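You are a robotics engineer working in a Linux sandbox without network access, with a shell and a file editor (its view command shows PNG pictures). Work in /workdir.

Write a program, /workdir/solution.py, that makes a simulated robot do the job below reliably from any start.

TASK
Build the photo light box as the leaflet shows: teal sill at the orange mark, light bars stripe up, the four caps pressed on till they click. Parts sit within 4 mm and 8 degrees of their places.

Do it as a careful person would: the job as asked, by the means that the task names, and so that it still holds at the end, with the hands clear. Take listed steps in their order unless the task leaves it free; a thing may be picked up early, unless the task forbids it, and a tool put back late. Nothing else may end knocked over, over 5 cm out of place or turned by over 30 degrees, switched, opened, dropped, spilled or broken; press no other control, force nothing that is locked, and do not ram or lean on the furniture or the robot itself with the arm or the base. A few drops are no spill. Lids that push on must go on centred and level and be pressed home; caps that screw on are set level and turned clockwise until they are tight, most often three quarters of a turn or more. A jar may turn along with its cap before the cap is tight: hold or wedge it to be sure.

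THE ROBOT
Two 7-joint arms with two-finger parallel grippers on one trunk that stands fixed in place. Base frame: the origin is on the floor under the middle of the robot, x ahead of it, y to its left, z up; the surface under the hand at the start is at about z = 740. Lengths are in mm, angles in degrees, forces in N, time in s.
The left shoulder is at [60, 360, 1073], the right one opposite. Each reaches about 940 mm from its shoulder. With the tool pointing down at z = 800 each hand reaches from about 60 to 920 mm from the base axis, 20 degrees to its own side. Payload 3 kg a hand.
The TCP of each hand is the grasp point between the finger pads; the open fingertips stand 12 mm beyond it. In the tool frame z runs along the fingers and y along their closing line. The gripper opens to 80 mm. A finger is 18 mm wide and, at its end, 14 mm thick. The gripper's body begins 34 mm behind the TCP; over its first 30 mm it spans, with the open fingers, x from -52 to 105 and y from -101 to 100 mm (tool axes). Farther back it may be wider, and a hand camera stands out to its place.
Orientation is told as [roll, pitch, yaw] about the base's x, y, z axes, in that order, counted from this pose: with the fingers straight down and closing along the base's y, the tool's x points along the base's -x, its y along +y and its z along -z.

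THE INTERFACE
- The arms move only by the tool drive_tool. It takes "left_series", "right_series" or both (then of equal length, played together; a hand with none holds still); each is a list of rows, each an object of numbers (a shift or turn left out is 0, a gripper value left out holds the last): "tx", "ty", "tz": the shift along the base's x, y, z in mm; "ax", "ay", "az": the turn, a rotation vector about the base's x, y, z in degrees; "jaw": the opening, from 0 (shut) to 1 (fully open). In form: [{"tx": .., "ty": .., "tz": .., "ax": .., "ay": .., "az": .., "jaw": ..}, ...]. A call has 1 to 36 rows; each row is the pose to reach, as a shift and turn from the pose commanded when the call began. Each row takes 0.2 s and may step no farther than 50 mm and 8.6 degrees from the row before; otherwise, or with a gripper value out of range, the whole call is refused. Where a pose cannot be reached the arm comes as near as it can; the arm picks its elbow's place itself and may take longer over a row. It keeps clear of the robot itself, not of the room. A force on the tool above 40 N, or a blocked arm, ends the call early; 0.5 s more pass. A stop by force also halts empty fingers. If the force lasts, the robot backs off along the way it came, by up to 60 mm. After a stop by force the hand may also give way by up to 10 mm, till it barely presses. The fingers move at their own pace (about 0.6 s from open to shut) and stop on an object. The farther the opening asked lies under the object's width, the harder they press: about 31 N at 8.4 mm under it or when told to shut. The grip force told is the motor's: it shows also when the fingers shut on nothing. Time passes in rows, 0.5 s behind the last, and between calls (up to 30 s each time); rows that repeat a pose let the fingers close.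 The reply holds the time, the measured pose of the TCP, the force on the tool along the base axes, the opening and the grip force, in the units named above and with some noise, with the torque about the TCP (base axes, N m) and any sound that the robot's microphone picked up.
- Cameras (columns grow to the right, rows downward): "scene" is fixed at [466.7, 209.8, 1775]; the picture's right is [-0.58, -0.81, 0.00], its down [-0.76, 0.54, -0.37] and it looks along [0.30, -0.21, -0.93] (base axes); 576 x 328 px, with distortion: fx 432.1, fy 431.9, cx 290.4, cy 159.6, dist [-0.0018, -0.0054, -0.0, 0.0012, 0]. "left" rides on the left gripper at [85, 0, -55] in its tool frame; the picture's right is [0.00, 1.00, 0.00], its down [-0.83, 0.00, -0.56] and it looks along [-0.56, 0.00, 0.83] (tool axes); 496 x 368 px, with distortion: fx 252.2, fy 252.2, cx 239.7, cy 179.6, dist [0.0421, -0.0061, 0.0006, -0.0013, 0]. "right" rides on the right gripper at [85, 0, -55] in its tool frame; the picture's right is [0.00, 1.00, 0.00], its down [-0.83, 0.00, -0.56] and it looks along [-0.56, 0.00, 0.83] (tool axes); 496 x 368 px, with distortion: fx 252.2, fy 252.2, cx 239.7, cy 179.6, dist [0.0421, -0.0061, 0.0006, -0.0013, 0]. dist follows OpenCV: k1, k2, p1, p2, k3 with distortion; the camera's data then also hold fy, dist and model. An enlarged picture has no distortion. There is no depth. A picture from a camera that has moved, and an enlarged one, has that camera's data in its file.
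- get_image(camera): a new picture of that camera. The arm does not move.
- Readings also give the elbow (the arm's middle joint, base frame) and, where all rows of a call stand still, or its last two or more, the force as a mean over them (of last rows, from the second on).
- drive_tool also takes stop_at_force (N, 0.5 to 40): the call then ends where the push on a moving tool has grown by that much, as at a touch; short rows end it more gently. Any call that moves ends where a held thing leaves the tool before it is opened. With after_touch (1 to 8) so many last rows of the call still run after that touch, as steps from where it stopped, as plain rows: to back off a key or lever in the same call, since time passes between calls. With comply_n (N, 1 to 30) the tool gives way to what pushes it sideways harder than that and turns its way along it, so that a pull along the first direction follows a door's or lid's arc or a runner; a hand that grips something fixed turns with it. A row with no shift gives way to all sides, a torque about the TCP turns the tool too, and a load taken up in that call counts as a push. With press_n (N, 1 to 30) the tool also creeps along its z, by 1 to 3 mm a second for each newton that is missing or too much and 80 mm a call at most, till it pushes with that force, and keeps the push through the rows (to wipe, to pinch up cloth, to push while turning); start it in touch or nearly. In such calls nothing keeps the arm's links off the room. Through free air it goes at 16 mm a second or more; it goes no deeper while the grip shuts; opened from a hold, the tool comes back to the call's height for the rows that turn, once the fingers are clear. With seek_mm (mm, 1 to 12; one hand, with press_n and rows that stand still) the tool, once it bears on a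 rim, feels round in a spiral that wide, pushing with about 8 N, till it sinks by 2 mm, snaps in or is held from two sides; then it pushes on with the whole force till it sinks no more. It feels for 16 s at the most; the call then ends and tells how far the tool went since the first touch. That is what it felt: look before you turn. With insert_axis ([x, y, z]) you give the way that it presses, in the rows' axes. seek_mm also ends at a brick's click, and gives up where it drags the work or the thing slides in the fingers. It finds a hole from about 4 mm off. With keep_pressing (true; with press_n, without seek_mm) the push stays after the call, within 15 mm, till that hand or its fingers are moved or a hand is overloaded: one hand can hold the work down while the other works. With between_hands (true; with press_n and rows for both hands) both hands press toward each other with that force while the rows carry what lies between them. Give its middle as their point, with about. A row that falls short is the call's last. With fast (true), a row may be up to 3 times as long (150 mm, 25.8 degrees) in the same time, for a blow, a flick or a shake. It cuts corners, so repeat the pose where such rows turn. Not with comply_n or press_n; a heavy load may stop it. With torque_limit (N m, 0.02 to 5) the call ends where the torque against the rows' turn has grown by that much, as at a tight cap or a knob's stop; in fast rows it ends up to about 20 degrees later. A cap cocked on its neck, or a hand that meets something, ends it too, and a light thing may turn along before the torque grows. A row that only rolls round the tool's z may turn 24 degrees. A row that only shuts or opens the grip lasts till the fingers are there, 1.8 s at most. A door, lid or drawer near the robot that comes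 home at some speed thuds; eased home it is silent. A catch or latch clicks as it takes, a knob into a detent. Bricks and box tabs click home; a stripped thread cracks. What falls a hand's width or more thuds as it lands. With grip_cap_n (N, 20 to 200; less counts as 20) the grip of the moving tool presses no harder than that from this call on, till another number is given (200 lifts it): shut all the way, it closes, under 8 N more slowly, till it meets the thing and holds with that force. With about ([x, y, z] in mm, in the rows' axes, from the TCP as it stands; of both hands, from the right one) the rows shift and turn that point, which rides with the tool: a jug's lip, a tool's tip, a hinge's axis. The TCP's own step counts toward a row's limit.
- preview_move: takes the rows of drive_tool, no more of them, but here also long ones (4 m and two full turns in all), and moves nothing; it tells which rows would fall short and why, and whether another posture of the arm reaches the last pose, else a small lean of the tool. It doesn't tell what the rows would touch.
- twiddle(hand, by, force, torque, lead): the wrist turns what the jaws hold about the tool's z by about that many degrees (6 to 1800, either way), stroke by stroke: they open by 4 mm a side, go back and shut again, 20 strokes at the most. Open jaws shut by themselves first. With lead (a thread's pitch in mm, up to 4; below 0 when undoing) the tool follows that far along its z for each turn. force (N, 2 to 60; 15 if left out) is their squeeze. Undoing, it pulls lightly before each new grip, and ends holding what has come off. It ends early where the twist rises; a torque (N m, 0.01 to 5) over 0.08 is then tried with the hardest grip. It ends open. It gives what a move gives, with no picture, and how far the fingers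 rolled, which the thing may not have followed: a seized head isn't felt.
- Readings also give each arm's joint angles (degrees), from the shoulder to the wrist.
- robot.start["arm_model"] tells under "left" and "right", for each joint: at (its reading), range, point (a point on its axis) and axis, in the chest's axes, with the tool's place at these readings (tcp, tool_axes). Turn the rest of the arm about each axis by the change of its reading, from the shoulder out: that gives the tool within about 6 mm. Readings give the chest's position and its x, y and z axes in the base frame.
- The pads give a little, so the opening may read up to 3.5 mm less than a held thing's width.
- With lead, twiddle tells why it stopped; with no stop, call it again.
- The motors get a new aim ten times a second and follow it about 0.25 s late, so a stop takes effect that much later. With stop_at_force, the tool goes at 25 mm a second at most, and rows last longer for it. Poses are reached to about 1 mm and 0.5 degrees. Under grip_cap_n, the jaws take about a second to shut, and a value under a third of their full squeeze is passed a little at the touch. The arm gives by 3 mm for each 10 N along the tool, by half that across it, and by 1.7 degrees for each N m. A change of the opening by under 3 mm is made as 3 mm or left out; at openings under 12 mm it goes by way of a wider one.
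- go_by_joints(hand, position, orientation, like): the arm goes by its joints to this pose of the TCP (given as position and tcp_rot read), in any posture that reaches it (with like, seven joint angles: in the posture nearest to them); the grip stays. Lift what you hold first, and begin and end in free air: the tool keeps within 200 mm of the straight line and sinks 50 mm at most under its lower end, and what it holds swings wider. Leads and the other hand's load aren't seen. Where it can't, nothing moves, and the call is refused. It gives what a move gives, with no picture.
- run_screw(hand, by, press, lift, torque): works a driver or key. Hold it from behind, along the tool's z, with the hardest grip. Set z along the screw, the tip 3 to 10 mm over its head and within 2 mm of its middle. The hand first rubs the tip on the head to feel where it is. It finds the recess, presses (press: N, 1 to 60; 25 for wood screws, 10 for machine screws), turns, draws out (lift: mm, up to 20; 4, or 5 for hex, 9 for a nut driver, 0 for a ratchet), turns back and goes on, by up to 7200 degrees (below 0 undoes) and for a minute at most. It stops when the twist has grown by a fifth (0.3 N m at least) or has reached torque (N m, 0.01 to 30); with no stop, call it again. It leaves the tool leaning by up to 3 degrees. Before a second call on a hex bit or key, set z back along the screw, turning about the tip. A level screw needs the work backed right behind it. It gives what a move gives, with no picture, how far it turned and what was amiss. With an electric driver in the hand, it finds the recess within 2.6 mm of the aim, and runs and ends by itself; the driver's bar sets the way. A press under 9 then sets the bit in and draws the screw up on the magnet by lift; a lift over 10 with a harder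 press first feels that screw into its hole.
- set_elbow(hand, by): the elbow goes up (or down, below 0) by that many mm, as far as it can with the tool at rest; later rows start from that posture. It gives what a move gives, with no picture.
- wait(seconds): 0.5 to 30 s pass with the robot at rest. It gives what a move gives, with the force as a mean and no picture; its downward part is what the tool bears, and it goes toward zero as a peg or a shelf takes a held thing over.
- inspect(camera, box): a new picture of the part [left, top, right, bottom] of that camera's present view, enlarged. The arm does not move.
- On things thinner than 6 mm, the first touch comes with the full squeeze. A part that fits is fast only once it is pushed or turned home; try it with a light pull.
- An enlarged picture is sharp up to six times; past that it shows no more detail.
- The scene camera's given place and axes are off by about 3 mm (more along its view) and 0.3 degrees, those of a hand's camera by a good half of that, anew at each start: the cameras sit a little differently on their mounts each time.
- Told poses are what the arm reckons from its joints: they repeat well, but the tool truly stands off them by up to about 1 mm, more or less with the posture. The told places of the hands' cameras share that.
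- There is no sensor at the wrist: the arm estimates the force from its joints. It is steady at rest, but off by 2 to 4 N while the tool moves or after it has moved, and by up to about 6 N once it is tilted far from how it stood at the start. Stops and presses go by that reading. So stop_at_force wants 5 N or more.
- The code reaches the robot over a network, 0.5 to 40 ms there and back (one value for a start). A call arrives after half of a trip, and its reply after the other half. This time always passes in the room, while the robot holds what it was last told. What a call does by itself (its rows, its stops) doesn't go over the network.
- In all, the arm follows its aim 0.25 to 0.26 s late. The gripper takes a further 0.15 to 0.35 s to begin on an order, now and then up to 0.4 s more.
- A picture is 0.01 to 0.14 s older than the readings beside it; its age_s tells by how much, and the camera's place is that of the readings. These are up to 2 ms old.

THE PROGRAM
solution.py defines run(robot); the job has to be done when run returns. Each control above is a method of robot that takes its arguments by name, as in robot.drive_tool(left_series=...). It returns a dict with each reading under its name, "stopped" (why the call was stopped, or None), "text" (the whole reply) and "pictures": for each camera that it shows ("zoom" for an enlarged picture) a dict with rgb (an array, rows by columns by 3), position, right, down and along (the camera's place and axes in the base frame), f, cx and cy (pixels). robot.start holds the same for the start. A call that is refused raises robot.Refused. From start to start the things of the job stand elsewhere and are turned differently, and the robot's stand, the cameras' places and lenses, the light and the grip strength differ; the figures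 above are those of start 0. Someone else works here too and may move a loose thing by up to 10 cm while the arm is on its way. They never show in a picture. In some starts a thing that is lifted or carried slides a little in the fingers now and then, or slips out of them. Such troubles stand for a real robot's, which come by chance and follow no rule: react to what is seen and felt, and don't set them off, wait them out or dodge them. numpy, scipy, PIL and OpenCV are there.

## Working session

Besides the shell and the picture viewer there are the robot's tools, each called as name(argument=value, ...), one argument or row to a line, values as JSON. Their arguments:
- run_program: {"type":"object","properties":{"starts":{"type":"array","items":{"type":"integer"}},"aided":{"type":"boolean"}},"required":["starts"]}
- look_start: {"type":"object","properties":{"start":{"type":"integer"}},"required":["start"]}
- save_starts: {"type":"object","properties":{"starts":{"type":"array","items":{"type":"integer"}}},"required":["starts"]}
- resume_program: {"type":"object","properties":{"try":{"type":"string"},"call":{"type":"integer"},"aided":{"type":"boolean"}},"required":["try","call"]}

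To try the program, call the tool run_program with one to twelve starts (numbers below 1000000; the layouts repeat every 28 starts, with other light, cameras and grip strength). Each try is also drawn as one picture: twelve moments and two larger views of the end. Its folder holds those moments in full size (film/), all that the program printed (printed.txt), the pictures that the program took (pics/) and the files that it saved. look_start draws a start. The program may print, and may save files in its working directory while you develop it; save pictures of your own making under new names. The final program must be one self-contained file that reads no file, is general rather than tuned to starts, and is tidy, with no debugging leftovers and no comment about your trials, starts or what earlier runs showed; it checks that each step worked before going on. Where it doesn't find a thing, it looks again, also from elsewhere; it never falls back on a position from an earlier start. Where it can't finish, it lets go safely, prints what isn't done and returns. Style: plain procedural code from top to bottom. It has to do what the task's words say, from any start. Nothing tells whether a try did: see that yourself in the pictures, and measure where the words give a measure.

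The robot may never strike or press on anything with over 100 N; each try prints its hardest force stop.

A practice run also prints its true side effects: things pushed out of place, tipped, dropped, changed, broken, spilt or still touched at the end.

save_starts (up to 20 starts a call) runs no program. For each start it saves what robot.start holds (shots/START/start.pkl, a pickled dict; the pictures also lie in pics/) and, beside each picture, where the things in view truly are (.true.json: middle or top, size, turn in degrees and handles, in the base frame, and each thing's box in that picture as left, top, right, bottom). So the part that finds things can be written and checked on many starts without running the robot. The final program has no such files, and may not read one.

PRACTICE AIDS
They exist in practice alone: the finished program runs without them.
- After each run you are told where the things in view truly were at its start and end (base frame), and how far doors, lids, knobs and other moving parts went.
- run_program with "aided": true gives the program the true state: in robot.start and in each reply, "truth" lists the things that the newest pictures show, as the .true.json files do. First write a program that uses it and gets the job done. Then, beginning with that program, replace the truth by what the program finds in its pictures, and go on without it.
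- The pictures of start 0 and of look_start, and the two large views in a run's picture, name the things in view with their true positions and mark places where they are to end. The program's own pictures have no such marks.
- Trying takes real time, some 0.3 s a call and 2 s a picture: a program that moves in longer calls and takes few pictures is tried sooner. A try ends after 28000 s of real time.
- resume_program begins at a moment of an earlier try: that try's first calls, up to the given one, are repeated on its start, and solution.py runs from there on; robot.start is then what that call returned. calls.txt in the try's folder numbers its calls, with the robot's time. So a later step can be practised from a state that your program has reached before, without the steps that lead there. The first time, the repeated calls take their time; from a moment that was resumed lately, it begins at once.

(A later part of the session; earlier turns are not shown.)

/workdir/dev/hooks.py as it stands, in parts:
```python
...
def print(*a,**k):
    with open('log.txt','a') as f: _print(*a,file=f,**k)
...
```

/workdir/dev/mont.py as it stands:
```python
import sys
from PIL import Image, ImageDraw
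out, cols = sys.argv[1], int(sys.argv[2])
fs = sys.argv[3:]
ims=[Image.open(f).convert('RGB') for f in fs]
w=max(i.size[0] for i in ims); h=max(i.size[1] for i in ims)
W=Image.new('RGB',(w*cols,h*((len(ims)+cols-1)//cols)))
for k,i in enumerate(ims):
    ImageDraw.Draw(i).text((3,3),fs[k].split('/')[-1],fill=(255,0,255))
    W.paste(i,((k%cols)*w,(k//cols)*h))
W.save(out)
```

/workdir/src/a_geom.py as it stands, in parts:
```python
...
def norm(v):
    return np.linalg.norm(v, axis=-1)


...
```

run_program(
  starts=[0,1,4,6,8,10,11,12,13,14,15,16],
  aided=true,
)

```text
start 0: the program ran to its end; ended at 797 s after 561 calls; force stops 0; side effects: none; picture: runs/014_start0/film.png
truly, at the start (base frame, mm): light box base middle [710.0, -37.0, 762.0], turned -98.0 degrees; show plinth middle [743.0, 143.0, 759.0], turned 163.0 degrees; grooved post middle [872.0, 124.0, 827.0], turned -92.0 degrees; grooved post middle [855.0, -198.0, 827.0], turned -90.0 degrees; grooved post middle [802.0, 126.0, 827.0], turned -92.0 degrees; grooved post middle [785.0, -198.0, 827.0], turned -90.0 degrees; backdrop panel middle [880.0, 291.0, 800.0], turned -92.0 degrees; diffuser panel middle [825.0, 293.0, 800.0], turned -92.0 degrees; diffuser panel middle [770.0, 295.0, 800.0], turned -92.0 degrees; front sill middle [718.0, 296.0, 762.0], turned -92.0 degrees; side rail middle [669.0, 277.0, 760.0], turned -92.0 degrees; light bar middle [647.0, -310.0, 761.0], turned -90.0 degrees; side rail middle [617.0, 279.0, 760.0], turned -92.0 degrees; light bar middle [595.0, -310.0, 761.0], turned -90.0 degrees; diffuser roof middle [812.0, -355.0, 761.0], turned -90.0 degrees; corner cap middle [772.0, -233.0, 755.0], turned -12.0 degrees
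truly, at the end (base frame, mm): light box base middle [668.0, -20.0, 762.0], turned -98.0 degrees; show plinth middle [668.0, -20.0, 783.0], turned 105.0 degrees; grooved post middle [584.0, -84.0, 826.0], turned -98.0 degrees; grooved post middle [604.0, 64.0, 825.0], turned -8.0 degrees; grooved post middle [752.0, 45.0, 825.0], turned -98.0 degrees; backdrop panel middle [742.0, -29.0, 824.0], turned -98.0 degrees; diffuser panel middle [659.0, -94.0, 824.0], turned -8.0 degrees; diffuser panel middle [678.0, 54.0, 824.0], turned -8.0 degrees; front sill middle [593.0, -9.0, 786.0], turned -98.0 degrees; side rail middle [658.0, -94.0, 882.0], turned -8.0 degrees; light bar middle [593.0, -10.0, 891.0], turned -97.0 degrees; side rail middle [677.0, 54.0, 882.0], turned -8.0 degrees; light bar middle [742.0, -30.0, 891.0], turned -98.0 degrees; diffuser roof middle [669.0, -20.0, 894.0], turned -98.0 degrees; corner cap middle [584.0, -84.0, 903.0], turned -52.0 degrees; corner cap middle [752.0, 45.0, 903.0], turned -157.0 degrees
END

start 1: the program ran to its end; ended at 836 s after 584 calls; force stops 0; side effects: none; picture: runs/014_start1/film.png
truly, at the start (base frame, mm): light box base middle [746.0, -94.0, 762.0], turned -93.0 degrees; show plinth middle [694.0, 134.0, 759.0], turned 72.0 degrees; grooved post middle [831.0, 92.0, 827.0], turned -96.0 degrees; grooved post middle [832.0, -254.0, 827.0], turned -91.0 degrees; grooved post middle [762.0, 99.0, 827.0], turned -96.0 degrees; grooved post middle [762.0, -252.0, 827.0], turned -91.0 degrees; backdrop panel middle [852.0, 257.0, 800.0], turned -96.0 degrees; diffuser panel middle [797.0, 263.0, 800.0], turned -96.0 degrees; diffuser panel middle [742.0, 269.0, 800.0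], turned -96.0 degrees; front sill middle [691.0, 275.0, 762.0], turned -96.0 degrees; side rail middle [641.0, 259.0, 760.0], turned -96.0 degrees; light bar middle [621.0, -361.0, 761.0], turned -91.0 degrees; side rail middle [589.0, 265.0, 760.0], turned -96.0 degrees; light bar middle [569.0, -360.0, 761.0], turned -91.0 degrees; diffuser roof middle [785.0, -410.0, 761.0], turned -91.0 degrees; corner cap middle [724.0, -300.0, 755.0], turned -151.0 degrees
truly, at the end (base frame, mm): light box base middle [636.0, -34.0, 762.0], turned -97.0 degrees; show plinth middle [636.0, -33.0, 783.0], turned 38.0 degrees; grooved post middle [553.0, -99.0, 826.0], turned -97.0 degrees; grooved post middle [571.0, 50.0, 826.0], turned -7.0 degrees; grooved post middle [720.0, 32.0, 825.0], turned -97.0 degrees; grooved post middle [701.0, -117.0, 826.0], turned -97.0 degrees; backdrop panel middle [711.0, -43.0, 824.0], turned -97.0 degrees; diffuser panel middle [628.0, -108.0, 824.0], turned -7.0 degrees; diffuser panel middle [646.0, 41.0, 824.0], turned -7.0 degrees; front sill middle [561.0, -25.0, 786.0], turned -97.0 degrees; side rail middle [627.0, -109.0, 882.0], turned -7.0 degrees; light bar middle [562.0, -24.0, 891.0], turned -97.0 degrees; side rail middle [645.0, 41.0, 882.0], turned -7.0 degrees; light bar middle [710.0, -43.0, 891.0], turned -97.0 degrees; diffuser roof middle [636.0, -35.0, 894.0], turned -97.0 degrees; corner cap middle [553.0, -99.0, 903.0], turned -87.0 degrees
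TROUBLE 566 the roof did not go in
END

start 4: the program ran to its end; ended at 823 s after 587 calls; force stops 0; side effects: none; picture: runs/014_start4/film.png
truly, at the start (base frame, mm): light box base middle [709.0, -96.0, 762.0], turned -89.0 degrees; show plinth middle [569.0, 108.0, 757.0], turned -92.0 degrees; grooved post middle [856.0, 73.0, 827.0], turned -94.0 degrees; grooved post middle [855.0, -248.0, 827.0], turned -90.0 degrees; grooved post middle [786.0, 77.0, 827.0], turned -94.0 degrees; grooved post middle [785.0, -248.0, 827.0], turned -90.0 degrees; backdrop panel middle [869.0, 239.0, 800.0], turned -94.0 degrees; diffuser panel middle [815.0, 243.0, 800.0], turned -94.0 degrees; diffuser panel middle [760.0, 247.0, 800.0], turned -94.0 degrees; front sill middle [708.0, 250.0, 762.0], turned -94.0 degrees; side rail middle [658.0, 232.0, 760.0], turned -94.0 degrees; light bar middle [647.0, -360.0, 761.0], turned -90.0 degrees; side rail middle [606.0, 236.0, 760.0], turned -94.0 degrees; light bar middle [595.0, -360.0, 761.0], turned -90.0 degrees; diffuser roof middle [812.0, -405.0, 761.0], turned -90.0 degrees; corner cap middle [753.0, -284.0, 755.0], turned -142.0 degrees
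truly, at the end (base frame, mm): light box base middle [654.0, -62.0, 762.0], turned -92.0 degrees; show plinth middle [653.0, -62.0, 783.0], turned -89.0 degrees; grooved post middle [582.0, 16.0, 826.0], turned -92.0 degrees; grooved post middle [576.0, -134.0, 826.0], turned -92.0 degrees; grooved post middle [726.0, -140.0, 826.0], turned -92.0 degrees; backdrop panel middle [729.0, -65.0, 824.0], turned -92.0 degrees; diffuser panel middle [651.0, -137.0, 824.0], turned -2.0 degrees; diffuser panel middle [657.0, 13.0, 824.0], turned -2.0 degrees; front sill middle [578.0, -59.0, 786.0], turned -92.0 degrees; side rail middle [657.0, 13.0, 882.0], turned -2.0 degrees; light bar middle [579.0, -59.0, 891.0], turned -92.0 degrees; side rail middle [651.0, -137.0, 882.0], turned -2.0 degrees; light bar middle [729.0, -65.0, 891.0], turned 88.0 degrees; diffuser roof middle [655.0, -61.0, 894.0], turned -92.0 degrees; corner cap middle [582.0, 16.0, 903.0], turned -108.0 degrees; corner cap middle [576.0, -134.0, 903.0], turned -108.0 degrees
TROUBLE 554 the roof did not go in
TROUBLE 569 the roof did not go in
END

start 6: the program ran to its end; ended at 265 s after 204 calls; force stops 0; side effects: lightbox post0 is still touched; picture: runs/014_start6/film.png
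truly, at the start (base frame, mm): light box base middle [745.0, -36.0, 762.0], turned 82.0 degrees; show plinth middle [746.0, 156.0, 759.0], turned -93.0 degrees; grooved post middle [895.0, 136.0, 827.0], turned -93.0 degrees; grooved post middle [905.0, -198.0, 827.0], turned -90.0 degrees; grooved post middle [825.0, 140.0, 827.0], turned -93.0 degrees; grooved post middle [835.0, -198.0, 827.0], turned -90.0 degrees; backdrop panel middle [906.0, 303.0, 800.0], turned -93.0 degrees; diffuser panel middle [852.0, 306.0, 800.0], turned -93.0 degrees; diffuser panel middle [797.0, 309.0, 800.0], turned -93.0 degrees; front sill middle [745.0, 312.0, 762.0], turned -93.0 degrees; side rail middle [695.0, 294.0, 760.0], turned -93.0 degrees; light bar middle [697.0, -310.0, 761.0], turned -90.0 degrees; side rail middle [643.0, 296.0, 760.0], turned -93.0 degrees; light bar middle [645.0, -310.0, 761.0], turned -90.0 degrees; diffuser roof middle [862.0, -355.0, 761.0], turned -90.0 degrees; corner cap middle [792.0, -197.0, 755.0], turned 179.0 degrees
truly, at the end (base frame, mm): light box base middle [700.0, 3.0, 762.0], turned 81.0 degrees; show plinth middle [700.0, 3.0, 783.0], turned -125.0 degrees; grooved post middle [639.0, 89.0, 877.0], turned -99.0 degrees; grooved post middle [905.0, -198.0, 827.0], turned -90.0 degrees; grooved post middle [786.0, 65.0, 825.0], turned -99.0 degrees; grooved post middle [762.0, -83.0, 825.0], turned -99.0 degrees; backdrop panel middle [906.0, 303.0, 800.0], turned -93.0 degrees; diffuser panel middle [851.0, 306.0, 800.0], turned -93.0 degrees; diffuser panel middle [796.0, 309.0, 800.0], turned -93.0 degrees; front sill middle [745.0, 312.0, 762.0], turned -93.0 degrees; side rail middle [695.0, 294.0, 760.0], turned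 -93.0 degrees; light bar middle [697.0, -310.0, 761.0], turned -90.0 degrees; side rail middle [643.0, 296.0, 760.0], turned -93.0 degrees; light bar middle [645.0, -310.0, 761.0], turned -90.0 degrees; diffuser roof middle [862.0, -355.0, 761.0], turned -90.0 degrees; corner cap middle [792.0, -197.0, 755.0], turned 179.0 degrees
TROUBLE 176 the post did not go in
TROUBLE 188 the post did not go in
TROUBLE 200 the post did not go in
FATAL 200 post the post did not go in [633.6  89.1 936.4]

start 8: the program ran to its end; ended at 390 s after 278 calls; force stops 0; side effects: none; picture: runs/014_start8/film.png
truly, at the start (base frame, mm): light box base middle [757.0, -50.0, 762.0], turned -85.0 degrees; show plinth middle [676.0, 154.0, 759.0], turned 60.0 degrees; grooved post middle [889.0, 131.0, 827.0], turned -96.0 degrees; grooved post middle [886.0, -199.0, 827.0], turned -87.0 degrees; grooved post middle [819.0, 138.0, 827.0], turned -96.0 degrees; grooved post middle [816.0, -202.0, 827.0], turned -87.0 degrees; backdrop panel middle [908.0, 297.0, 800.0], turned -96.0 degrees; diffuser panel middle [853.0, 303.0, 800.0], turned -96.0 degrees; diffuser panel middle [798.0, 308.0, 800.0], turned -96.0 degrees; front sill middle [746.0, 314.0, 762.0], turned -96.0 degrees; side rail middle [696.0, 298.0, 760.0], turned -96.0 degrees; light bar middle [683.0, -320.0, 761.0], turned -87.0 degrees; side rail middle [645.0, 303.0, 760.0], turned -96.0 degrees; light bar middle [631.0, -323.0, 761.0], turned -87.0 degrees; diffuser roof middle [850.0, -358.0, 761.0], turned -87.0 degrees; corner cap middle [752.0, -240.0, 755.0], turned 60.0 degrees
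truly, at the end (base frame, mm): light box base middle [692.0, -5.0, 762.0], turned -88.0 degrees; show plinth middle [692.0, -6.0, 783.0], turned 68.0 degrees; grooved post middle [614.0, 67.0, 825.0], turned -88.0 degrees; grooved post middle [619.0, -82.0, 825.0], turned -88.0 degrees; grooved post middle [764.0, 73.0, 825.0], turned -88.0 degrees; grooved post middle [769.0, -78.0, 825.0], turned -88.0 degrees; backdrop panel middle [767.0, -4.0, 824.0], turned 92.0 degrees; diffuser panel middle [853.0, 303.0, 800.0], turned -96.0 degrees; diffuser panel middle [695.0, -80.0, 824.0], turned 2.0 degrees; front sill middle [747.0, 314.0, 762.0], turned -96.0 degrees; side rail middle [697.0, 298.0, 760.0], turned -96.0 degrees; light bar middle [683.0, -320.0, 761.0], turned -87.0 degrees; side rail middle [645.0, 303.0, 760.0], turned -96.0 degrees; light bar middle [631.0, -323.0, 761.0], turned -87.0 degrees; diffuser roof middle [850.0, -358.0, 761.0], turned -87.0 degrees; corner cap middle [752.0, -240.0, 755.0], turned 60.0 degrees
TROUBLE 274 the left arm was stopped: stopped in row 1 (left hand): the held thing left the tool; the 
FATAL 274 diffuser the left arm was stopped: stopped in row 1 (left hand): the held thing left the tool; the  [848.7 302.9 881. ]

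start 10: the program ran to its end; ended at 109 s after 82 calls; force stops 0; side effects: none; picture: runs/014_start10/film.png
truly, at the start (base frame, mm): light box base middle [690.0, 20.0, 762.0], turned -94.0 degrees; show plinth middle [563.0, 236.0, 758.0], turned 74.0 degrees; grooved post middle [844.0, 194.0, 827.0], turned -96.0 degrees; grooved post middle [838.0, -159.0, 827.0], turned -87.0 degrees; grooved post middle [774.0, 201.0, 827.0], turned -96.0 degrees; grooved post middle [768.0, -163.0, 827.0], turned -87.0 degrees; backdrop panel middle [863.0, 360.0, 800.0], turned -96.0 degrees; diffuser panel middle [809.0, 365.0, 800.0], turned -96.0 degrees; diffuser panel middle [754.0, 371.0, 800.0], turned -96.0 degrees; front sill middle [702.0, 377.0, 762.0], turned -96.0 degrees; side rail middle [652.0, 361.0, 760.0], turned -96.0 degrees; light bar middle [636.0, -282.0, 761.0], turned -87.0 degrees; side rail middle [601.0, 366.0, 760.0], turned -96.0 degrees; light bar middle [584.0, -285.0, 761.0], turned -87.0 degrees; diffuser roof middle [803.0, -318.0, 761.0], turned -87.0 degrees; corner cap middle [703.0, -210.0, 755.0], turned -22.0 degrees
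truly, at the end (base frame, mm): light box base middle [653.0, 4.0, 762.0], turned -94.0 degrees; show plinth middle [560.0, 230.0, 758.0], turned 70.0 degrees; grooved post middle [844.0, 194.0, 827.0], turned -96.0 degrees; grooved post middle [838.0, -159.0, 827.0], turned -87.0 degrees; grooved post middle [774.0, 201.0, 827.0], turned -96.0 degrees; grooved post middle [768.0, -163.0, 827.0], turned -87.0 degrees; backdrop panel middle [863.0, 360.0, 800.0], turned -96.0 degrees; diffuser panel middle [809.0, 365.0, 800.0], turned -96.0 degrees; diffuser panel middle [754.0, 371.0, 800.0], turned -96.0 degrees; front sill middle [702.0, 377.0, 762.0], turned -96.0 degrees; side rail middle [652.0, 361.0, 760.0], turned -96.0 degrees; light bar middle [636.0, -282.0, 761.0], turned -87.0 degrees; side rail middle [601.0, 366.0, 760.0], turned -96.0 degrees; light bar middle [584.0, -285.0, 761.0], turned -87.0 degrees; diffuser roof middle [803.0, -318.0, 761.0], turned -87.0 degrees; corner cap middle [703.0, -210.0, 755.0], turned -22.0 degrees
FATAL 78 plinth the plinth does not come free [557.5 235.4 785.2]

start 11: the program ran to its end; ended at 641 s after 421 calls; force stops 0; side effects: none; picture: runs/014_start11/film.png
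truly, at the start (base frame, mm): light box base middle [753.0, -151.0, 762.0], turned -92.0 degrees; show plinth middle [575.0, 65.0, 757.0], turned 37.0 degrees; grooved post middle [862.0, 33.0, 827.0], turned -95.0 degrees; grooved post middle [861.0, -305.0, 827.0], turned -90.0 degrees; grooved post middle [792.0, 39.0, 827.0], turned -95.0 degrees; grooved post middle [791.0, -306.0, 827.0], turned -90.0 degrees; backdrop panel middle [877.0, 200.0, 800.0], turned -95.0 degrees; diffuser panel middle [822.0, 204.0, 800.0], turned -95.0 degrees; diffuser panel middle [767.0, 208.0, 800.0], turned -95.0 degrees; front sill middle [715.0, 212.0, 762.0], turned -95.0 degrees; side rail middle [666.0, 195.0, 760.0], turned -95.0 degrees; light bar middle [653.0, -418.0, 761.0], turned -90.0 degrees; side rail middle [614.0, 199.0, 760.0], turned -95.0 degrees; light bar middle [601.0, -418.0, 761.0], turned -90.0 degrees; diffuser roof middle [818.0, -463.0, 761.0], turned -90.0 degrees; corner cap middle [708.0, -318.0, 755.0], turned -90.0 degrees
truly, at the end (base frame, mm): light box base middle [668.0, -99.0, 762.0], turned -94.0 degrees; grooved post middle [598.0, -19.0, 826.0], turned -94.0 degrees; grooved post middle [588.0, -169.0, 825.0], turned -94.0 degrees; grooved post middle [738.0, -179.0, 825.0], turned -94.0 degrees; diffuser panel middle [673.0, -24.0, 824.0], turned -4.0 degrees; diffuser panel middle [664.0, -174.0, 824.0], turned -4.0 degrees; front sill middle [593.0, -95.0, 786.0], turned -94.0 degrees; side rail middle [672.0, -24.0, 882.0], turned -4.0 degrees; light bar middle [594.0, -94.0, 891.0], turned 86.0 degrees; side rail middle [663.0, -174.0, 882.0], turned 176.0 degrees; diffuser roof middle [818.0, -463.0, 761.0], turned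 -90.0 degrees; corner cap middle [708.0, -318.0, 755.0], turned -90.0 degrees; corner cap middle [721.0, -355.0, 755.0], turned 141.0 degrees; corner cap middle [740.0, -447.0, 757.0], turned 91.0 degrees; corner cap middle [728.0, -493.0, 755.0], turned 105.0 degrees; light box parts board middle [736.0, -418.0, 752.0], turned -90.0 degrees
TROUBLE 417 the right arm was stopped: stopped in row 8 (right hand): the held thing left the tool; th
FATAL 417 cap the right arm was stopped: stopped in row 8 (right hand): the held thing left the tool; th [ 689.7 -436.8  944.3]

start 12: the program ran to its end; ended at 829 s after 551 calls; force stops 0; side effects: none; picture: runs/014_start12/film.png
truly, at the start (base frame, mm): light box base middle [749.0, 10.0, 762.0], turned -87.0 degrees; show plinth middle [650.0, 228.0, 759.0], turned 52.0 degrees; grooved post middle [840.0, 195.0, 827.0], turned -99.0 degrees; grooved post middle [842.0, -159.0, 827.0], turned -86.0 degrees; grooved post middle [771.0, 206.0, 827.0], turned -99.0 degrees; grooved post middle [772.0, -164.0, 827.0], turned -86.0 degrees; backdrop panel middle [868.0, 360.0, 800.0], turned -99.0 degrees; diffuser panel middle [813.0, 368.0, 800.0], turned -99.0 degrees; diffuser panel middle [759.0, 377.0, 800.0], turned -99.0 degrees; front sill middle [707.0, 385.0, 762.0], turned -99.0 degrees; side rail middle [657.0, 371.0, 760.0], turned -99.0 degrees; light bar middle [641.0, -284.0, 761.0], turned -86.0 degrees; side rail middle [605.0, 379.0, 760.0], turned -99.0 degrees; light bar middle [589.0, -288.0, 761.0], turned -86.0 degrees; diffuser roof middle [809.0, -319.0, 761.0], turned -86.0 degrees; corner cap middle [792.0, -200.0, 755.0], turned 19.0 degrees
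truly, at the end (base frame, mm): light box base middle [653.0, -1.0, 762.0], turned -83.0 degrees; show plinth middle [652.0, -1.0, 783.0], turned 51.0 degrees; grooved post middle [587.0, -84.0, 826.0], turned -173.0 degrees; grooved post middle [569.0, 65.0, 825.0], turned -83.0 degrees; grooved post middle [736.0, -66.0, 825.0], turned -83.0 degrees; backdrop panel middle [727.0, 9.0, 824.0], turned 97.0 degrees; diffuser panel middle [644.0, 74.0, 824.0], turned -173.0 degrees; diffuser panel middle [663.0, -75.0, 824.0], turned -173.0 degrees; front sill middle [578.0, -10.0, 786.0], turned 97.0 degrees; side rail middle [643.0, 73.0, 882.0], turned -173.0 degrees; light bar middle [578.0, -9.0, 891.0], turned -83.0 degrees; side rail middle [662.0, -75.0, 882.0], turned -173.0 degrees; light bar middle [727.0, 9.0, 891.0], turned -83.0 degrees; diffuser roof middle [654.0, 0.0, 894.0], turned -83.0 degrees; corner cap middle [569.0, 65.0, 903.0], turned 89.0 degrees; corner cap middle [587.0, -84.0, 903.0], turned -44.0 degrees
END

start 13: the program ran to its end; ended at 820 s after 562 calls; force stops 0; side effects: none; picture: runs/014_start13/film.png
truly, at the start (base frame, mm): light box base middle [689.0, -89.0, 762.0], turned -97.0 degrees; show plinth middle [719.0, 116.0, 759.0], turned -158.0 degrees; grooved post middle [849.0, 67.0, 827.0], turned -90.0 degrees; grooved post middle [832.0, -265.0, 827.0], turned -88.0 degrees; grooved post middle [779.0, 67.0, 827.0], turned -90.0 degrees; grooved post middle [762.0, -267.0, 827.0], turned -88.0 degrees; backdrop panel middle [851.0, 234.0, 800.0], turned -90.0 degrees; diffuser panel middle [796.0, 234.0, 800.0], turned -90.0 degrees; diffuser panel middle [741.0, 234.0, 800.0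], turned -90.0 degrees; front sill middle [689.0, 234.0, 762.0], turned -90.0 degrees; side rail middle [641.0, 213.0, 760.0], turned -90.0 degrees; light bar middle [628.0, -384.0, 761.0], turned -88.0 degrees; side rail middle [589.0, 213.0, 760.0], turned -90.0 degrees; light bar middle [576.0, -386.0, 761.0], turned -88.0 degrees; diffuser roof middle [795.0, -423.0, 761.0], turned -88.0 degrees; corner cap middle [714.0, -277.0, 755.0], turned -159.0 degrees
truly, at the end (base frame, mm): light box base middle [643.0, -80.0, 762.0], turned -100.0 degrees; show plinth middle [643.0, -80.0, 783.0], turned -108.0 degrees; grooved post middle [557.0, -141.0, 826.0], turned -100.0 degrees; grooved post middle [704.0, -167.0, 825.0], turned -100.0 degrees; grooved post middle [583.0, 7.0, 825.0], turned -100.0 degrees; grooved post middle [730.0, -19.0, 825.0], turned -10.0 degrees; backdrop panel middle [718.0, -93.0, 824.0], turned -100.0 degrees; diffuser panel middle [631.0, -154.0, 824.0], turned -10.0 degrees; diffuser panel middle [657.0, -6.0, 824.0], turned -10.0 degrees; front sill middle [570.0, -67.0, 786.0], turned -100.0 degrees; side rail middle [630.0, -154.0, 882.0], turned -10.0 degrees; light bar middle [570.0, -67.0, 891.0], turned 80.0 degrees; side rail middle [656.0, -6.0, 882.0], turned -10.0 degrees; light bar middle [717.0, -93.0, 891.0], turned 80.0 degrees; diffuser roof middle [645.0, -80.0, 894.0], turned -100.0 degrees; corner cap middle [557.0, -141.0, 903.0], turned -157.0 degrees
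END

start 14: the program ran to its end; ended at 341 s after 236 calls; force stops 0; side effects: none; picture: runs/014_start14/film.png
truly, at the start (base frame, mm): light box base middle [717.0, -42.0, 762.0], turned -82.0 degrees; show plinth middle [678.0, 171.0, 759.0], turned 21.0 degrees; grooved post middle [842.0, 144.0, 827.0], turned -97.0 degrees; grooved post middle [834.0, -207.0, 827.0], turned -85.0 degrees; grooved post middle [773.0, 153.0, 827.0], turned -97.0 degrees; grooved post middle [764.0, -212.0, 827.0], turned -85.0 degrees; backdrop panel middle [865.0, 310.0, 800.0], turned -97.0 degrees; diffuser panel middle [810.0, 317.0, 800.0], turned -97.0 degrees; diffuser panel middle [756.0, 323.0, 800.0], turned -97.0 degrees; front sill middle [704.0, 330.0, 762.0], turned -97.0 degrees; side rail middle [654.0, 315.0, 760.0], turned -97.0 degrees; light bar middle [636.0, -336.0, 761.0], turned -85.0 degrees; side rail middle [602.0, 321.0, 760.0], turned -97.0 degrees; light bar middle [584.0, -340.0, 761.0], turned -85.0 degrees; diffuser roof middle [804.0, -367.0, 761.0], turned -85.0 degrees; corner cap middle [675.0, -222.0, 755.0], turned -91.0 degrees
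truly, at the end (base frame, mm): light box base middle [651.0, -9.0, 762.0], turned -83.0 degrees; show plinth middle [652.0, -9.0, 783.0], turned -17.0 degrees; grooved post middle [569.0, 57.0, 825.0], turned -83.0 degrees; grooved post middle [586.0, -92.0, 825.0], turned -83.0 degrees; grooved post middle [717.0, 75.0, 825.0], turned -83.0 degrees; grooved post middle [735.0, -75.0, 825.0], turned -83.0 degrees; backdrop panel middle [727.0, -1.0, 824.0], turned 97.0 degrees; diffuser panel middle [810.0, 317.0, 800.0], turned -97.0 degrees; diffuser panel middle [757.0, 324.0, 800.0], turned -97.0 degrees; front sill middle [704.0, 330.0, 762.0], turned -97.0 degrees; side rail middle [654.0, 315.0, 760.0], turned -97.0 degrees; light bar middle [636.0, -336.0, 761.0], turned -85.0 degrees; side rail middle [602.0, 321.0, 760.0], turned -97.0 degrees; light bar middle [584.0, -340.0, 761.0], turned -85.0 degrees; diffuser roof middle [804.0, -367.0, 761.0], turned -85.0 degrees; corner cap middle [675.0, -222.0, 755.0], turned -91.0 degrees
TROUBLE 232 the left arm was stopped: stopped in row 7 (left hand): the held thing left the tool; the 
FATAL 232 diffuser the left arm was stopped: stopped in row 7 (left hand): the held thing left the tool; the  [ 751.4  323.6 1021. ]

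start 15: the program ran to its end; ended at 832 s after 561 calls; force stops 0; side effects: none; picture: runs/014_start15/film.png
truly, at the start (base frame, mm): light box base middle [714.0, -84.0, 762.0], turned -83.0 degrees; show plinth middle [725.0, 87.0, 759.0], turned 84.0 degrees; grooved post middle [850.0, 76.0, 827.0], turned -95.0 degrees; grooved post middle [855.0, -248.0, 827.0], turned -90.0 degrees; grooved post middle [781.0, 82.0, 827.0], turned -95.0 degrees; grooved post middle [785.0, -248.0, 827.0], turned -90.0 degrees; backdrop panel middle [868.0, 242.0, 800.0], turned -95.0 degrees; diffuser panel middle [814.0, 247.0, 800.0], turned -95.0 degrees; diffuser panel middle [759.0, 252.0, 800.0], turned -95.0 degrees; front sill middle [707.0, 257.0, 762.0], turned -95.0 degrees; side rail middle [657.0, 241.0, 760.0], turned -95.0 degrees; light bar middle [647.0, -360.0, 761.0], turned -90.0 degrees; side rail middle [605.0, 246.0, 760.0], turned -95.0 degrees; light bar middle [595.0, -360.0, 761.0], turned -90.0 degrees; diffuser roof middle [812.0, -405.0, 761.0], turned -90.0 degrees; corner cap middle [729.0, -292.0, 755.0], turned -57.0 degrees
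truly, at the end (base frame, mm): light box base middle [659.0, -63.0, 762.0], turned -84.0 degrees; show plinth middle [660.0, -63.0, 783.0], turned 103.0 degrees; grooved post middle [577.0, 4.0, 826.0], turned -84.0 degrees; grooved post middle [592.0, -145.0, 826.0], turned -84.0 degrees; grooved post middle [741.0, -129.0, 826.0], turned -84.0 degrees; backdrop panel middle [734.0, -55.0, 824.0], turned -84.0 degrees; diffuser panel middle [667.0, -137.0, 824.0], turned 6.0 degrees; diffuser panel middle [652.0, 13.0, 824.0], turned 6.0 degrees; front sill middle [585.0, -71.0, 786.0], turned -84.0 degrees; side rail middle [651.0, 12.0, 882.0], turned 6.0 degrees; light bar middle [585.0, -70.0, 891.0], turned 96.0 degrees; side rail middle [667.0, -137.0, 882.0], turned 6.0 degrees; light bar middle [734.0, -54.0, 891.0], turned 96.0 degrees; diffuser roof middle [660.0, -62.0, 894.0], turned -84.0 degrees; corner cap middle [577.0, 4.0, 903.0], turned -25.0 degrees; corner cap middle [593.0, -145.0, 903.0], turned -53.0 degrees
END

start 16: the program ran to its end; ended at 254 s after 189 calls; force stops 0; side effects: none; picture: runs/014_start16/film.png
truly, at the start (base frame, mm): light box base middle [744.0, -142.0, 762.0], turned -100.0 degrees; show plinth middle [703.0, 56.0, 759.0], turned -97.0 degrees; grooved post middle [850.0, 27.0, 827.0], turned -97.0 degrees; grooved post middle [855.0, -298.0, 827.0], turned -90.0 degrees; grooved post middle [781.0, 35.0, 827.0], turned -97.0 degrees; grooved post middle [785.0, -298.0, 827.0], turned -90.0 degrees; backdrop panel middle [872.0, 192.0, 800.0], turned -97.0 degrees; diffuser panel middle [817.0, 199.0, 800.0], turned -97.0 degrees; diffuser panel middle [763.0, 205.0, 800.0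], turned -97.0 degrees; front sill middle [711.0, 211.0, 762.0], turned -97.0 degrees; side rail middle [661.0, 196.0, 760.0], turned -97.0 degrees; light bar middle [647.0, -410.0, 761.0], turned -90.0 degrees; side rail middle [609.0, 202.0, 760.0], turned -97.0 degrees; light bar middle [595.0, -410.0, 761.0], turned -90.0 degrees; diffuser roof middle [812.0, -455.0, 761.0], turned -90.0 degrees; corner cap middle [746.0, -321.0, 755.0], turned -61.0 degrees
truly, at the end (base frame, mm): light box base middle [656.0, -99.0, 762.0], turned -104.0 degrees; show plinth middle [656.0, -99.0, 783.0], turned -79.0 degrees; grooved post middle [565.0, -153.0, 825.0], turned -104.0 degrees; grooved post middle [710.0, -190.0, 825.0], turned -104.0 degrees; grooved post middle [601.0, -8.0, 825.0], turned -104.0 degrees; grooved post middle [747.0, -44.0, 825.0], turned -14.0 degrees; backdrop panel middle [872.0, 192.0, 800.0], turned -97.0 degrees; diffuser panel middle [817.0, 199.0, 800.0], turned -97.0 degrees; diffuser panel middle [763.0, 205.0, 800.0], turned -97.0 degrees; front sill middle [711.0, 211.0, 762.0], turned -97.0 degrees; side rail middle [661.0, 196.0, 760.0], turned -97.0 degrees; light bar middle [647.0, -410.0, 761.0], turned -90.0 degrees; side rail middle [609.0, 202.0, 760.0], turned -97.0 degrees; light bar middle [595.0, -410.0, 761.0], turned -90.0 degrees; diffuser roof middle [812.0, -455.0, 761.0], turned -90.0 degrees; corner cap middle [746.0, -321.0, 755.0], turned -61.0 degrees
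FATAL 185 backdrop no hand can bring the backdrop to its place [ 562.5 -153.5  940.8]
```

```bash
cd /workdir; echo --10; tail -8 runs/014_start10/log.txt | cut -c1-200; echo --6; grep -B9 -A12 -m1 "TROUBLE" runs/014_start6/log.txt | cut -c1-150; echo --1; grep -B7 -A8 -m1 "TROUBLE" runs/014_start1/log.txt | cut -c1-150;  echo --4; grep -B7 -A14 -m1 "TROUBLE" runs/014_start4/log.txt | cut -c1-150; for k in 8 11 14; do echo -- $k; tail -14 runs/014_start$k/calls.txt | head -10 | tr '\n' ';'; done
```

```text
--10
base [653.19   3.08 740.2 ] -3.4873998751923763
== checkpoint base call 70 t 94.3
PLAN plinth left 0.8 0 [ 0.  0. 15.] 0 0
  fit39 measure sup 0.95 at [566.18 234.7  748.36] d [-0.26  0.46  0.79] [-0.09  0.03 -0.  ]
  fit40 measure sup 0.85 at [566.02 235.01 748.28] d [-0.09  0.32 -0.02] [ 0.1   0.08 -0.  ]
  STOP 78 stopped in row 6 (left hand): the held thing left the tool
FATAL the plinth does not come free
== checkpoint fatal call 78 t 105.9
--6
  fit73 measure sup 0.80 at [894.29 135.83 747.75] d [ 0.55 -0.71  0.06] [ 0.01 -0.   -0.01]
  fit74 measure_in_hand sup 0.54 at [894.85 135.94 777.51] d [-0.06 -0.01  0.1 ] [ 0.03  0.08 -0.04]
  fit75 measure_in_hand sup 0.66 at [888.52 136.73 773.56] d [-0.16 -0.04 -3.94] [-0.1  -2.91 -0.01]
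  fit76 measure sup 0.67 at [697.25   2.27 740.14] d [ 2.71  1.07 -0.01] [ 0.    0.01 -0.3 ]
  fit77 measure_in_hand sup 0.58 at [636.16  89.87 796.47] d [ 0.05  0.03 -0.3 ] [-0.06 -0.38 -0.01]
  fit78 measure_in_hand sup 0.76 at [642.23  88.54 788.22] d [-0.29  0.04 -8.76] [ 0.08  2.19 -0.06]
   aligned [ 0.35 -0.06 29.76] [ 0.02  0.25 -0.06]
  STOP 174 stopped in row 10 (left hand): the force on the tool changed by as much as was asked
   lowered [ 0.53  0.12 25.26] [2.2, -1.2, 1.0]
TROUBLE the post did not go in
  fit79 measure sup 0.66 at [697.6    2.54 740.14] d [-0.29 -0.33 -0.01] [0.01 0.01 0.02]
  fit80 measure_in_hand sup 0.76 at [637.41  88.08 796.73] d [-0.08  0.01 -0.03] [-0.15 -0.12 -0.05]
  fit81 measure_in_hand sup 0.81 at [639.26  87.72 796.75] d [-0.31  0.02 -0.04] [-0.13  0.57 -0.04]
   aligned [ 0.27  0.23 30.05] [ 0.   -0.13 -0.13]
  STOP 186 stopped in row 10 (left hand): the force on the tool changed by as much as was asked
   lowered [-0.19  0.15 25.05] [1.3, -0.4, -0.2]
TROUBLE the post did not go in
  fit82 measure sup 0.68 at [697.44   2.46 740.14] d [ 0.14  0.11 -0.01] [ 0.    0.01 -0.  ]
  fit83 measure_in_hand sup 0.75 at [636.86  89.06 797.69] d [-0.09  0.03  0.07] [-0.18 -0.2  -0.06]
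  fit84 measure_in_hand sup 0.81 at [638.98  88.68 797.63] d [-0.2   0.03 -0.03] [-0.16  0.65 -0.04]
   aligned [ 0.3   0.19 30.32] [0.18 0.07 0.32]
  STOP 198 stopped in row 10 (left hand): the force on the tool changed by as much as was asked
--1
  fit187 measure_in_hand sup 0.59 at [635.39 -33.52 919.92] d [-0.03 -0.06 -0.01] [ 0.03 -0.13 -0.01]
  fit188 measure_in_hand sup 0.59 at [635.38 -33.49 919.93] d [-0.02 -0.1  -0.01] [ 0.04 -0.17 -0.01]
   aligned [-84.31  -0.23  18.99  83.69   0.15  19.18] [ 0.05 -0.06  0.13]
  STOP 563 stopped in row 15 (right hand): the force on the tool changed by as much as was asked
   lowered [-84.83  -0.06   5.09  83.17   0.32   5.28] [-0.2, 0.0, 0.3]
  STOP 564 stopped in row 9 (right hand): the force on the tool changed by as much as was asked
   lowered [-84.75   0.41   4.95  83.25   0.79   5.42] [-0.2, -1.6, 0.9]
TROUBLE the roof did not go in
  fit189 measure_in_hand sup 0.39 at [635.96 -33.73 921.57] d [ 0.05 -0.01  0.25] [-0.15  0.09 -0.47]
  fit190 measure_in_hand sup 0.59 at [637.7  -34.12 921.42] d [-0.26  0.07  0.07] [ 0.14  4.19 -0.63]
   aligned [-83.85  -1.39  19.25  84.15  -1.12  19.05] [-0.17  0.07  0.09]
  STOP 579 stopped in row 17 (right hand): the force on the tool changed by as much as was asked
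   lowered [-83.9   -0.27   0.46  84.1   -0.25   0.84] [-0.5, -0.6, 1.9]
  fit191 measure sup 0.94 at [635.56 -35.18 881.21] d [1.24 0.11 0.37] [-0.06 -0.15  0.15]
== checkpoint roof call 583 t 832.0
--4
  fit187 measure_in_hand sup 0.59 at [654.34 -62.25 921.35] d [-0.17  0.   -0.01] [-0.01 -0.01 -0.1 ]
  fit188 measure_in_hand sup 0.63 at [654.24 -62.2  921.35] d [-0.07 -0.06 -0.01] [ 0.03 -0.04  0.02]
   aligned [-83.77   0.17  18.62  84.22  -0.04  19.3 ] [-0.02 -0.23 -0.07]
  STOP 551 stopped in row 13 (right hand): the force on the tool changed by as much as was asked
   lowered [-83.77   0.6    5.11  84.23   0.39   5.2 ] [0.6, 0.1, -0.3]
  STOP 552 stopped in row 9 (right hand): the force on the tool changed by as much as was asked
   lowered [-83.83   1.09   5.26  84.17   0.89   5.06] [1.1, -0.4, 0.5]
TROUBLE the roof did not go in
  fit189 measure_in_hand sup 0.32 at [653.91 -62.13 920.29] d [0.11 0.02 0.23] [0.01 0.12 0.61]
  fit190 measure_in_hand sup 0.61 at [655.61 -62.21 920.08] d [-0.19  0.03  0.02] [-0.    4.07  0.43]
   aligned [-84.01   0.5   19.23  83.99   0.05  18.7 ] [ 0.35  0.18 -0.15]
  STOP 566 stopped in row 12 (right hand): the force on the tool changed by as much as was asked
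   lowered [-84.02   0.83   5.43  83.98   0.09   4.9 ] [0.4, 1.3, 2.0]
   lowered [-84.3    1.16   5.28  83.7    0.73   5.05] [0.0, 0.9, 12.7]
TROUBLE the roof did not go in
  fit191 measure_in_hand sup 0.43 at [654.11 -61.6  920.79] d [ 0.   -0.06  0.22] [-0.18  0.15  0.13]
  fit192 measure_in_hand sup 0.71 at [655.56 -61.8  920.66] d [-0.18  0.02  0.08] [-0.01  3.74  0.07]
   aligned [-84.28  -0.32  18.32  83.72  -0.42  19.2 ] [ 0.09 -0.3  -0.03]
   lowered [-84.99   0.35  -0.09  83.01   0.18   0.21] [-0.3, -0.9, 5.4]
  fit193 measure sup 0.93 at [654.44 -61.2  880.78] d [-0.59  0.29  0.28] [-0.08  0.1  -0.03]
== checkpoint roof call 586 t 819.0
-- 8
265 378.2 s inspect;266 380.7 s drive_tool;267 381.6 s drive_tool;268 383.1 s drive_tool;269 383.2 s get_image;270 384.7 s drive_tool;271 386.8 s drive_tool;272 386.8 s get_image;273 386.9 s inspect;274 387.7 s drive_tool;-- 11
408 624.3 s drive_tool;409 629.6 s drive_tool;410 629.6 s inspect;411 631.4 s drive_tool;412 632.9 s drive_tool;413 632.9 s inspect;414 634.4 s drive_tool;415 636.5 s drive_tool;416 636.5 s inspect;417 638.8 s drive_tool;-- 14
223 327.3 s inspect;224 329.8 s drive_tool;225 330.7 s drive_tool;226 332.5 s drive_tool;227 332.5 s get_image;228 333.8 s drive_tool;229 335.9 s drive_tool;230 336.0 s get_image;231 336.0 s inspect;232 338.1 s drive_tool;
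```

```bash
cd /workdir && for k in 8 10 11 14; do ls runs/014_start$k/pics/*.png | tail -3 | grep -v $([ $k = 11 ] && echo left || echo right); done > /tmp/l.txt; python3 dev/mont.py /tmp/m.jpg 4 $(cat /tmp/l.txt); python3 dev/errs.py post runs/014_start6 | tail -14 | cut -c1-120; python3 dev/errs.py base runs/014_start6 | cut -c1-120; python3 dev/errs.py roof runs/014_start{1,4} | cut -c1-120
```

```text
4_start6 67 post _in_hand  err(tool) [-0.2 -0.2 -1.2]  true in tool [ 8.1  0.4 48.8] tilt 0.0 0.3
4_start6 69 post _in_hand  err(tool) [-0.4  0.2 -0.2]  true in tool [ 8.4 -0.  48. ] tilt 1.0 0.6
4_start6 70 post _in_hand  err(tool) [-0.4  0.2 -0.3]  true in tool [ 8.4 -0.  48. ] tilt 1.0 0.5
4_start6 71 post _  err(tool) [-0.3 -0.5 -0.6]  true in tool  tilt 0.0 0.4
4_start6 72 post _  err(tool) [ 1.   0.1 -0.8]  true in tool  tilt 0.0 0.3
4_start6 73 post _  err(tool) [ 0.5 -0.6 -0.6]  true in tool  tilt 0.0 0.3
4_start6 74 post _in_hand  err(tool) [ -4.6  -0.1 -11.2]  true in tool [26.6  0.1 53.8] tilt 0.0 0.4
4_start6 75 post _in_hand  err(tool) [-0.6  0.  -8.9]  true in tool [26.6  0.1 53.8] tilt 0.0 2.5
4_start6 77 post _in_hand  err(tool) [-0.  -0.4 -9.6]  true in tool [26.5  0.5 54.5] tilt 3.0 0.4
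4_start6 78 post _in_hand  err(tool) [ 2.4 -0.5 -1.2]  true in tool [26.5  0.5 54.5] tilt 3.0 2.8
4_start6 80 post _in_hand  err(tool) [ 2.4 -0.2 -0.5]  true in tool [26.6  0.3 53.8] tilt 1.0 0.5
4_start6 81 post _in_hand  err(tool) [ 1.6 -0.2 -0.1]  true in tool [26.6  0.3 53.8] tilt 1.0 1.2
4_start6 83 post _in_hand  err(tool) [ 2.5 -0.5 -0.6]  true in tool [26.5  0.8 53.8] tilt 1.0 0.3
4_start6 84 post _in_hand  err(tool) [ 1.7 -0.5 -0. ]  true in tool [26.5  0.8 53.8] tilt 1.0 1.1
4_start6 46 base _  err(tool) [-0.1 -0.2 -0.1]  true in tool  tilt 0.0 0.0
4_start6 47 base _  err(tool) [ 0.3 -0.3 -0.2]  true in tool  tilt 0.0 0.1
4_start6 52 base _  err(tool) [ 0.6  0.8 -0.1]  true in tool  tilt 0.0 0.0
4_start6 60 base _  err(tool) [ 1.   1.2 -0.3]  true in tool  tilt 0.0 0.0
4_start6 68 base _  err(tool) [-0.1 -0.1 -0.1]  true in tool  tilt 0.0 0.0
4_start6 76 base _  err(tool) [ 2.1 -1.2 -1.6]  true in tool  tilt 0.0 0.0
4_start6 79 base _  err(tool) [ 1.9 -0.9 -1.3]  true in tool  tilt 0.0 0.0
4_start6 82 base _  err(tool) [ 2.  -1.  -1.4]  true in tool  tilt 0.0 0.0
4_start1 183 roof _  err(tool) [ 1.4  0.1 -0.2]  true in tool  tilt 0.0 0.0
4_start1 184 roof _  err(tool) [0.8 0.6 0.1]  true in tool  tilt 0.0 0.1
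4_start1 185 roof _in_hand  err(tool) [ 1.7  0.1 -0.3]  true in tool [-1.1 -0.1 10.9] tilt 0.0 0.1
4_start1 186 roof _in_hand  err(tool) [ 1.7  0.1 -0.3]  true in tool [-1.1 -0.1 10.9] tilt 0.0 0.1
4_start1 187 roof _in_hand  err(tool) [1.7 0.3 0.1]  true in tool [-1.1 -0.2 10.5] tilt 0.0 0.2
4_start1 188 roof _in_hand  err(tool) [1.7 0.3 0.1]  true in tool [-1.1 -0.2 10.5] tilt 0.0 0.2
4_start1 189 roof _in_hand  err(tool) [ 2.2  0.  -0.6]  true in tool [-1.5  0.1 10.9] tilt 5.0 0.5
4_start1 190 roof _in_hand  err(tool) [ 1.3 -0.1 -0.4]  true in tool [-1.5  0.1 10.9] tilt 5.0 4.6
4_start1 191 roof _  err(tool) [ 0.4 -0.2 -0.2]  true in tool  tilt 0.0 0.2
4_start4 183 roof _  err(tool) [ 0.9 -0.6  0.5]  true in tool  tilt 0.0 0.1
4_start4 184 roof _  err(tool) [ 0.9 -0.5  0.6]  true in tool  tilt 0.0 0.1
4_start4 185 roof _in_hand  err(tool) [ 0.9 -0.1 -0. ]  true in tool [-0.4  0.1 10.5] tilt 0.0 0.1
4_start4 186 roof _in_hand  err(tool) [ 1.3 -0.1 -0.1]  true in tool [-0.4  0.1 10.5] tilt 0.0 0.1
4_start4 187 roof _in_hand  err(tool) [ 0.7 -0.2  0.6]  true in tool [0.  0.2 9.8] tilt 0.0 0.4
4_start4 188 roof _in_hand  err(tool) [ 0.8 -0.2  0.6]  true in tool [0.  0.2 9.8] tilt 0.0 0.4
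4_start4 189 roof _in_hand  err(tool) [ 1.1 -0.2  0.7]  true in tool [-0.3  0.2  9.5] tilt 4.0 0.3
4_start4 190 roof _in_hand  err(tool) [ 0.3 -0.2  1. ]  true in tool [-0.3  0.2  9.5] tilt 4.0 4.2
4_start4 191 roof _in_hand  err(tool) [1.  0.3 0.3]  true in tool [-0.9 -0.2 10. ] tilt 4.0 0.5
4_start4 192 roof _in_hand  err(tool) [0.3 0.2 0.4]  true in tool [-0.9 -0.2 10. ] tilt 4.0 3.9
4_start4 193 roof _  err(tool) [ 0.5 -0.2  0.3]  true in tool  tilt 0.0 0.1
```

View /tmp/m.jpg

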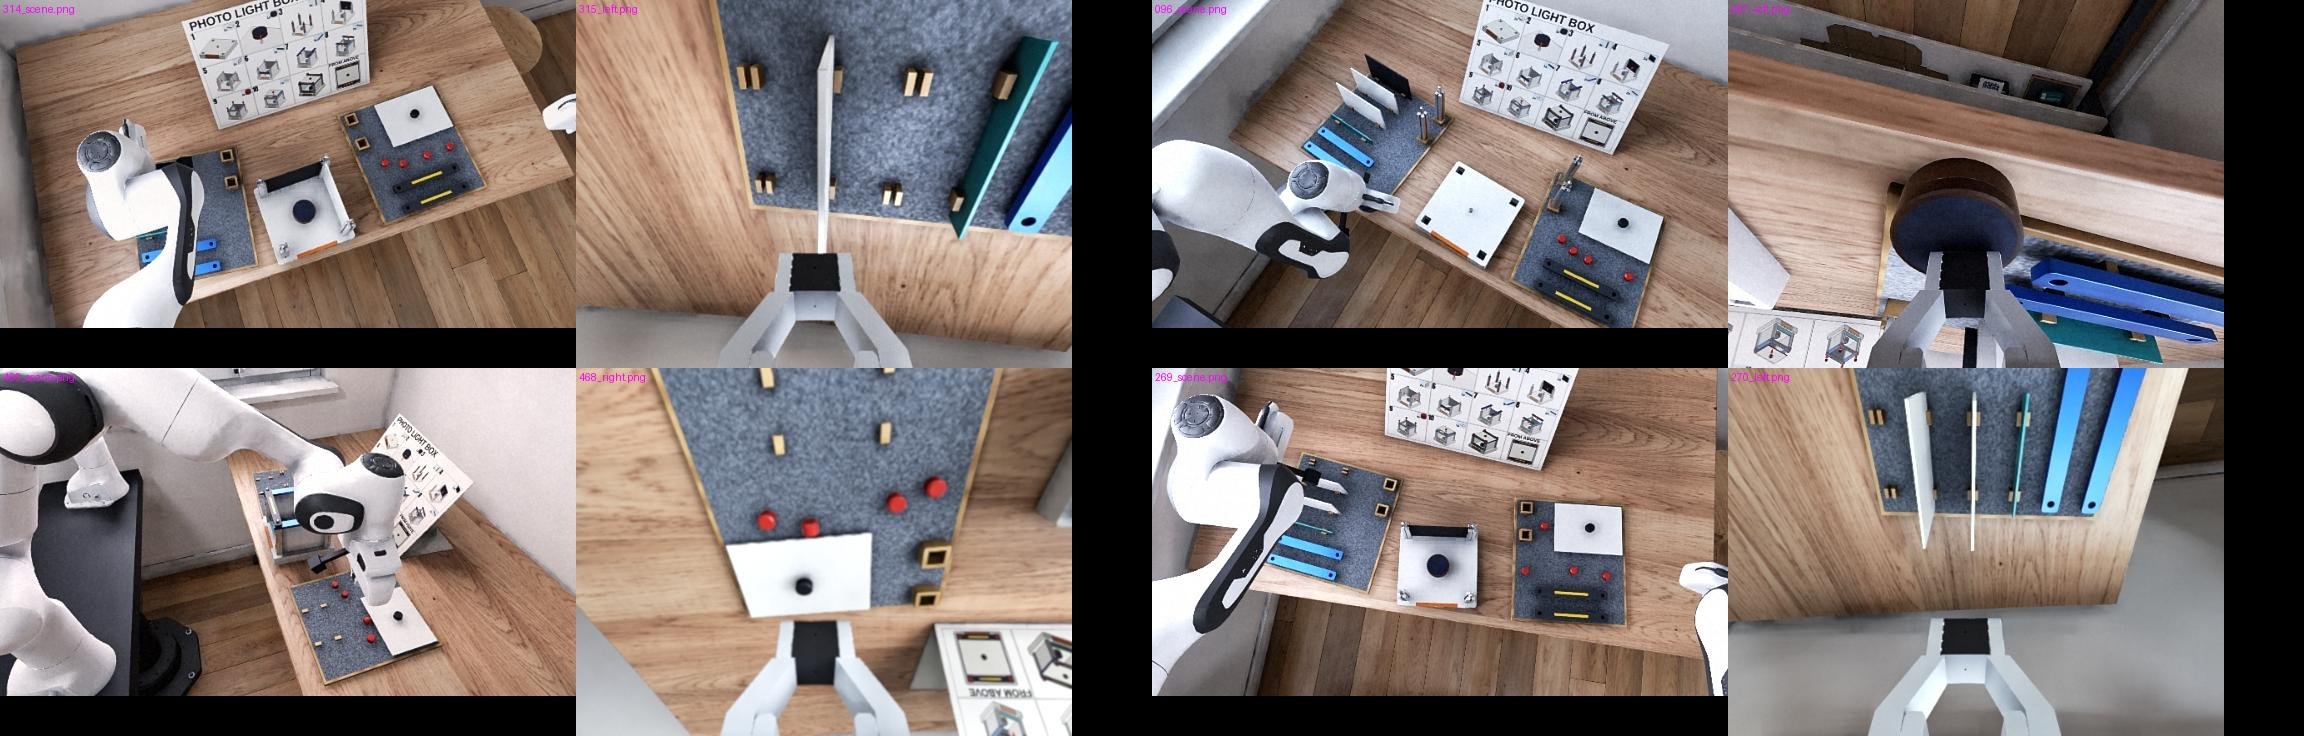

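```bash
cd /workdir && python3 dev/mont.py /tmp/m.jpg 4 runs/014_start6/fit0{52,60,68,76,74,75,80,81}.jpg;  python3 dev/errs.py base runs/014_start* | awk '{print}' > /tmp/e.txt; python3 - <<'E'
import re,numpy as np
for l in open('/tmp/e.txt'):
    e=np.array(re.search(r'\[(.*?)\]',l)[1].split(),float)
    if np.linalg.norm(e)>1.6: print(l[:60])
print(len(open('/tmp/e.txt').readlines()))
E
python3 dev/bias.py runs/014_start*; grep -h CAL runs/014*/log.txt | tr -d '[]' | awk '{for(i=2;i<=7;i++)s[i]+=$i;n++}END{for(i=2;i<=7;i++)printf "%.2f ",s[i]/n; print ""}'
```

```text
4_start0 43 base _  err(tool) [ 1.7 -0.3 -0.4]  true in tool
4_start1 59 base _  err(tool) [ 2.4 -0.6 -0.2]  true in tool
_start14 59 base _  err(tool) [-0.3  1.6 -0.1]  true in tool
4_start4 67 base _  err(tool) [ 2.2  1.5 -0.2]  true in tool
4_start6 76 base _  err(tool) [ 2.1 -1.2 -1.6]  true in tool
4_start6 79 base _  err(tool) [ 1.9 -0.9 -1.3]  true in tool
4_start6 82 base _  err(tool) [ 2.  -1.  -1.4]  true in tool
80
400 [ 1.14 -0.02  0.13 -0.06 -0.25  0.08] sd [0.36 0.2  0.09 0.04 0.11 0.13] 0.5262740105667029 0.5582142723833308
400 [ 1.18 -0.16  0.13 -0.04 -0.27  0.01 -0.06  0.13] sd [0.36 0.2  0.09 0.04 0.1  0.13 0.03 0.04] 0.52175580406792 0.5582142723833308
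400 [ 1.15  0.13 -0.25] sd [0.36 0.09 0.11] 0.5279169357977995 0.5582142723833308
0 115 262 [  0.3  -56.66] [0.62 3.05]
115 160 75 [  0.36 -34.66] [0.66 3.29]
160 400 63 [  0.22 -34.2 ] [0.48 9.66]
-0.10 0.32 0.19 -0.08 0.06 -0.03 
```

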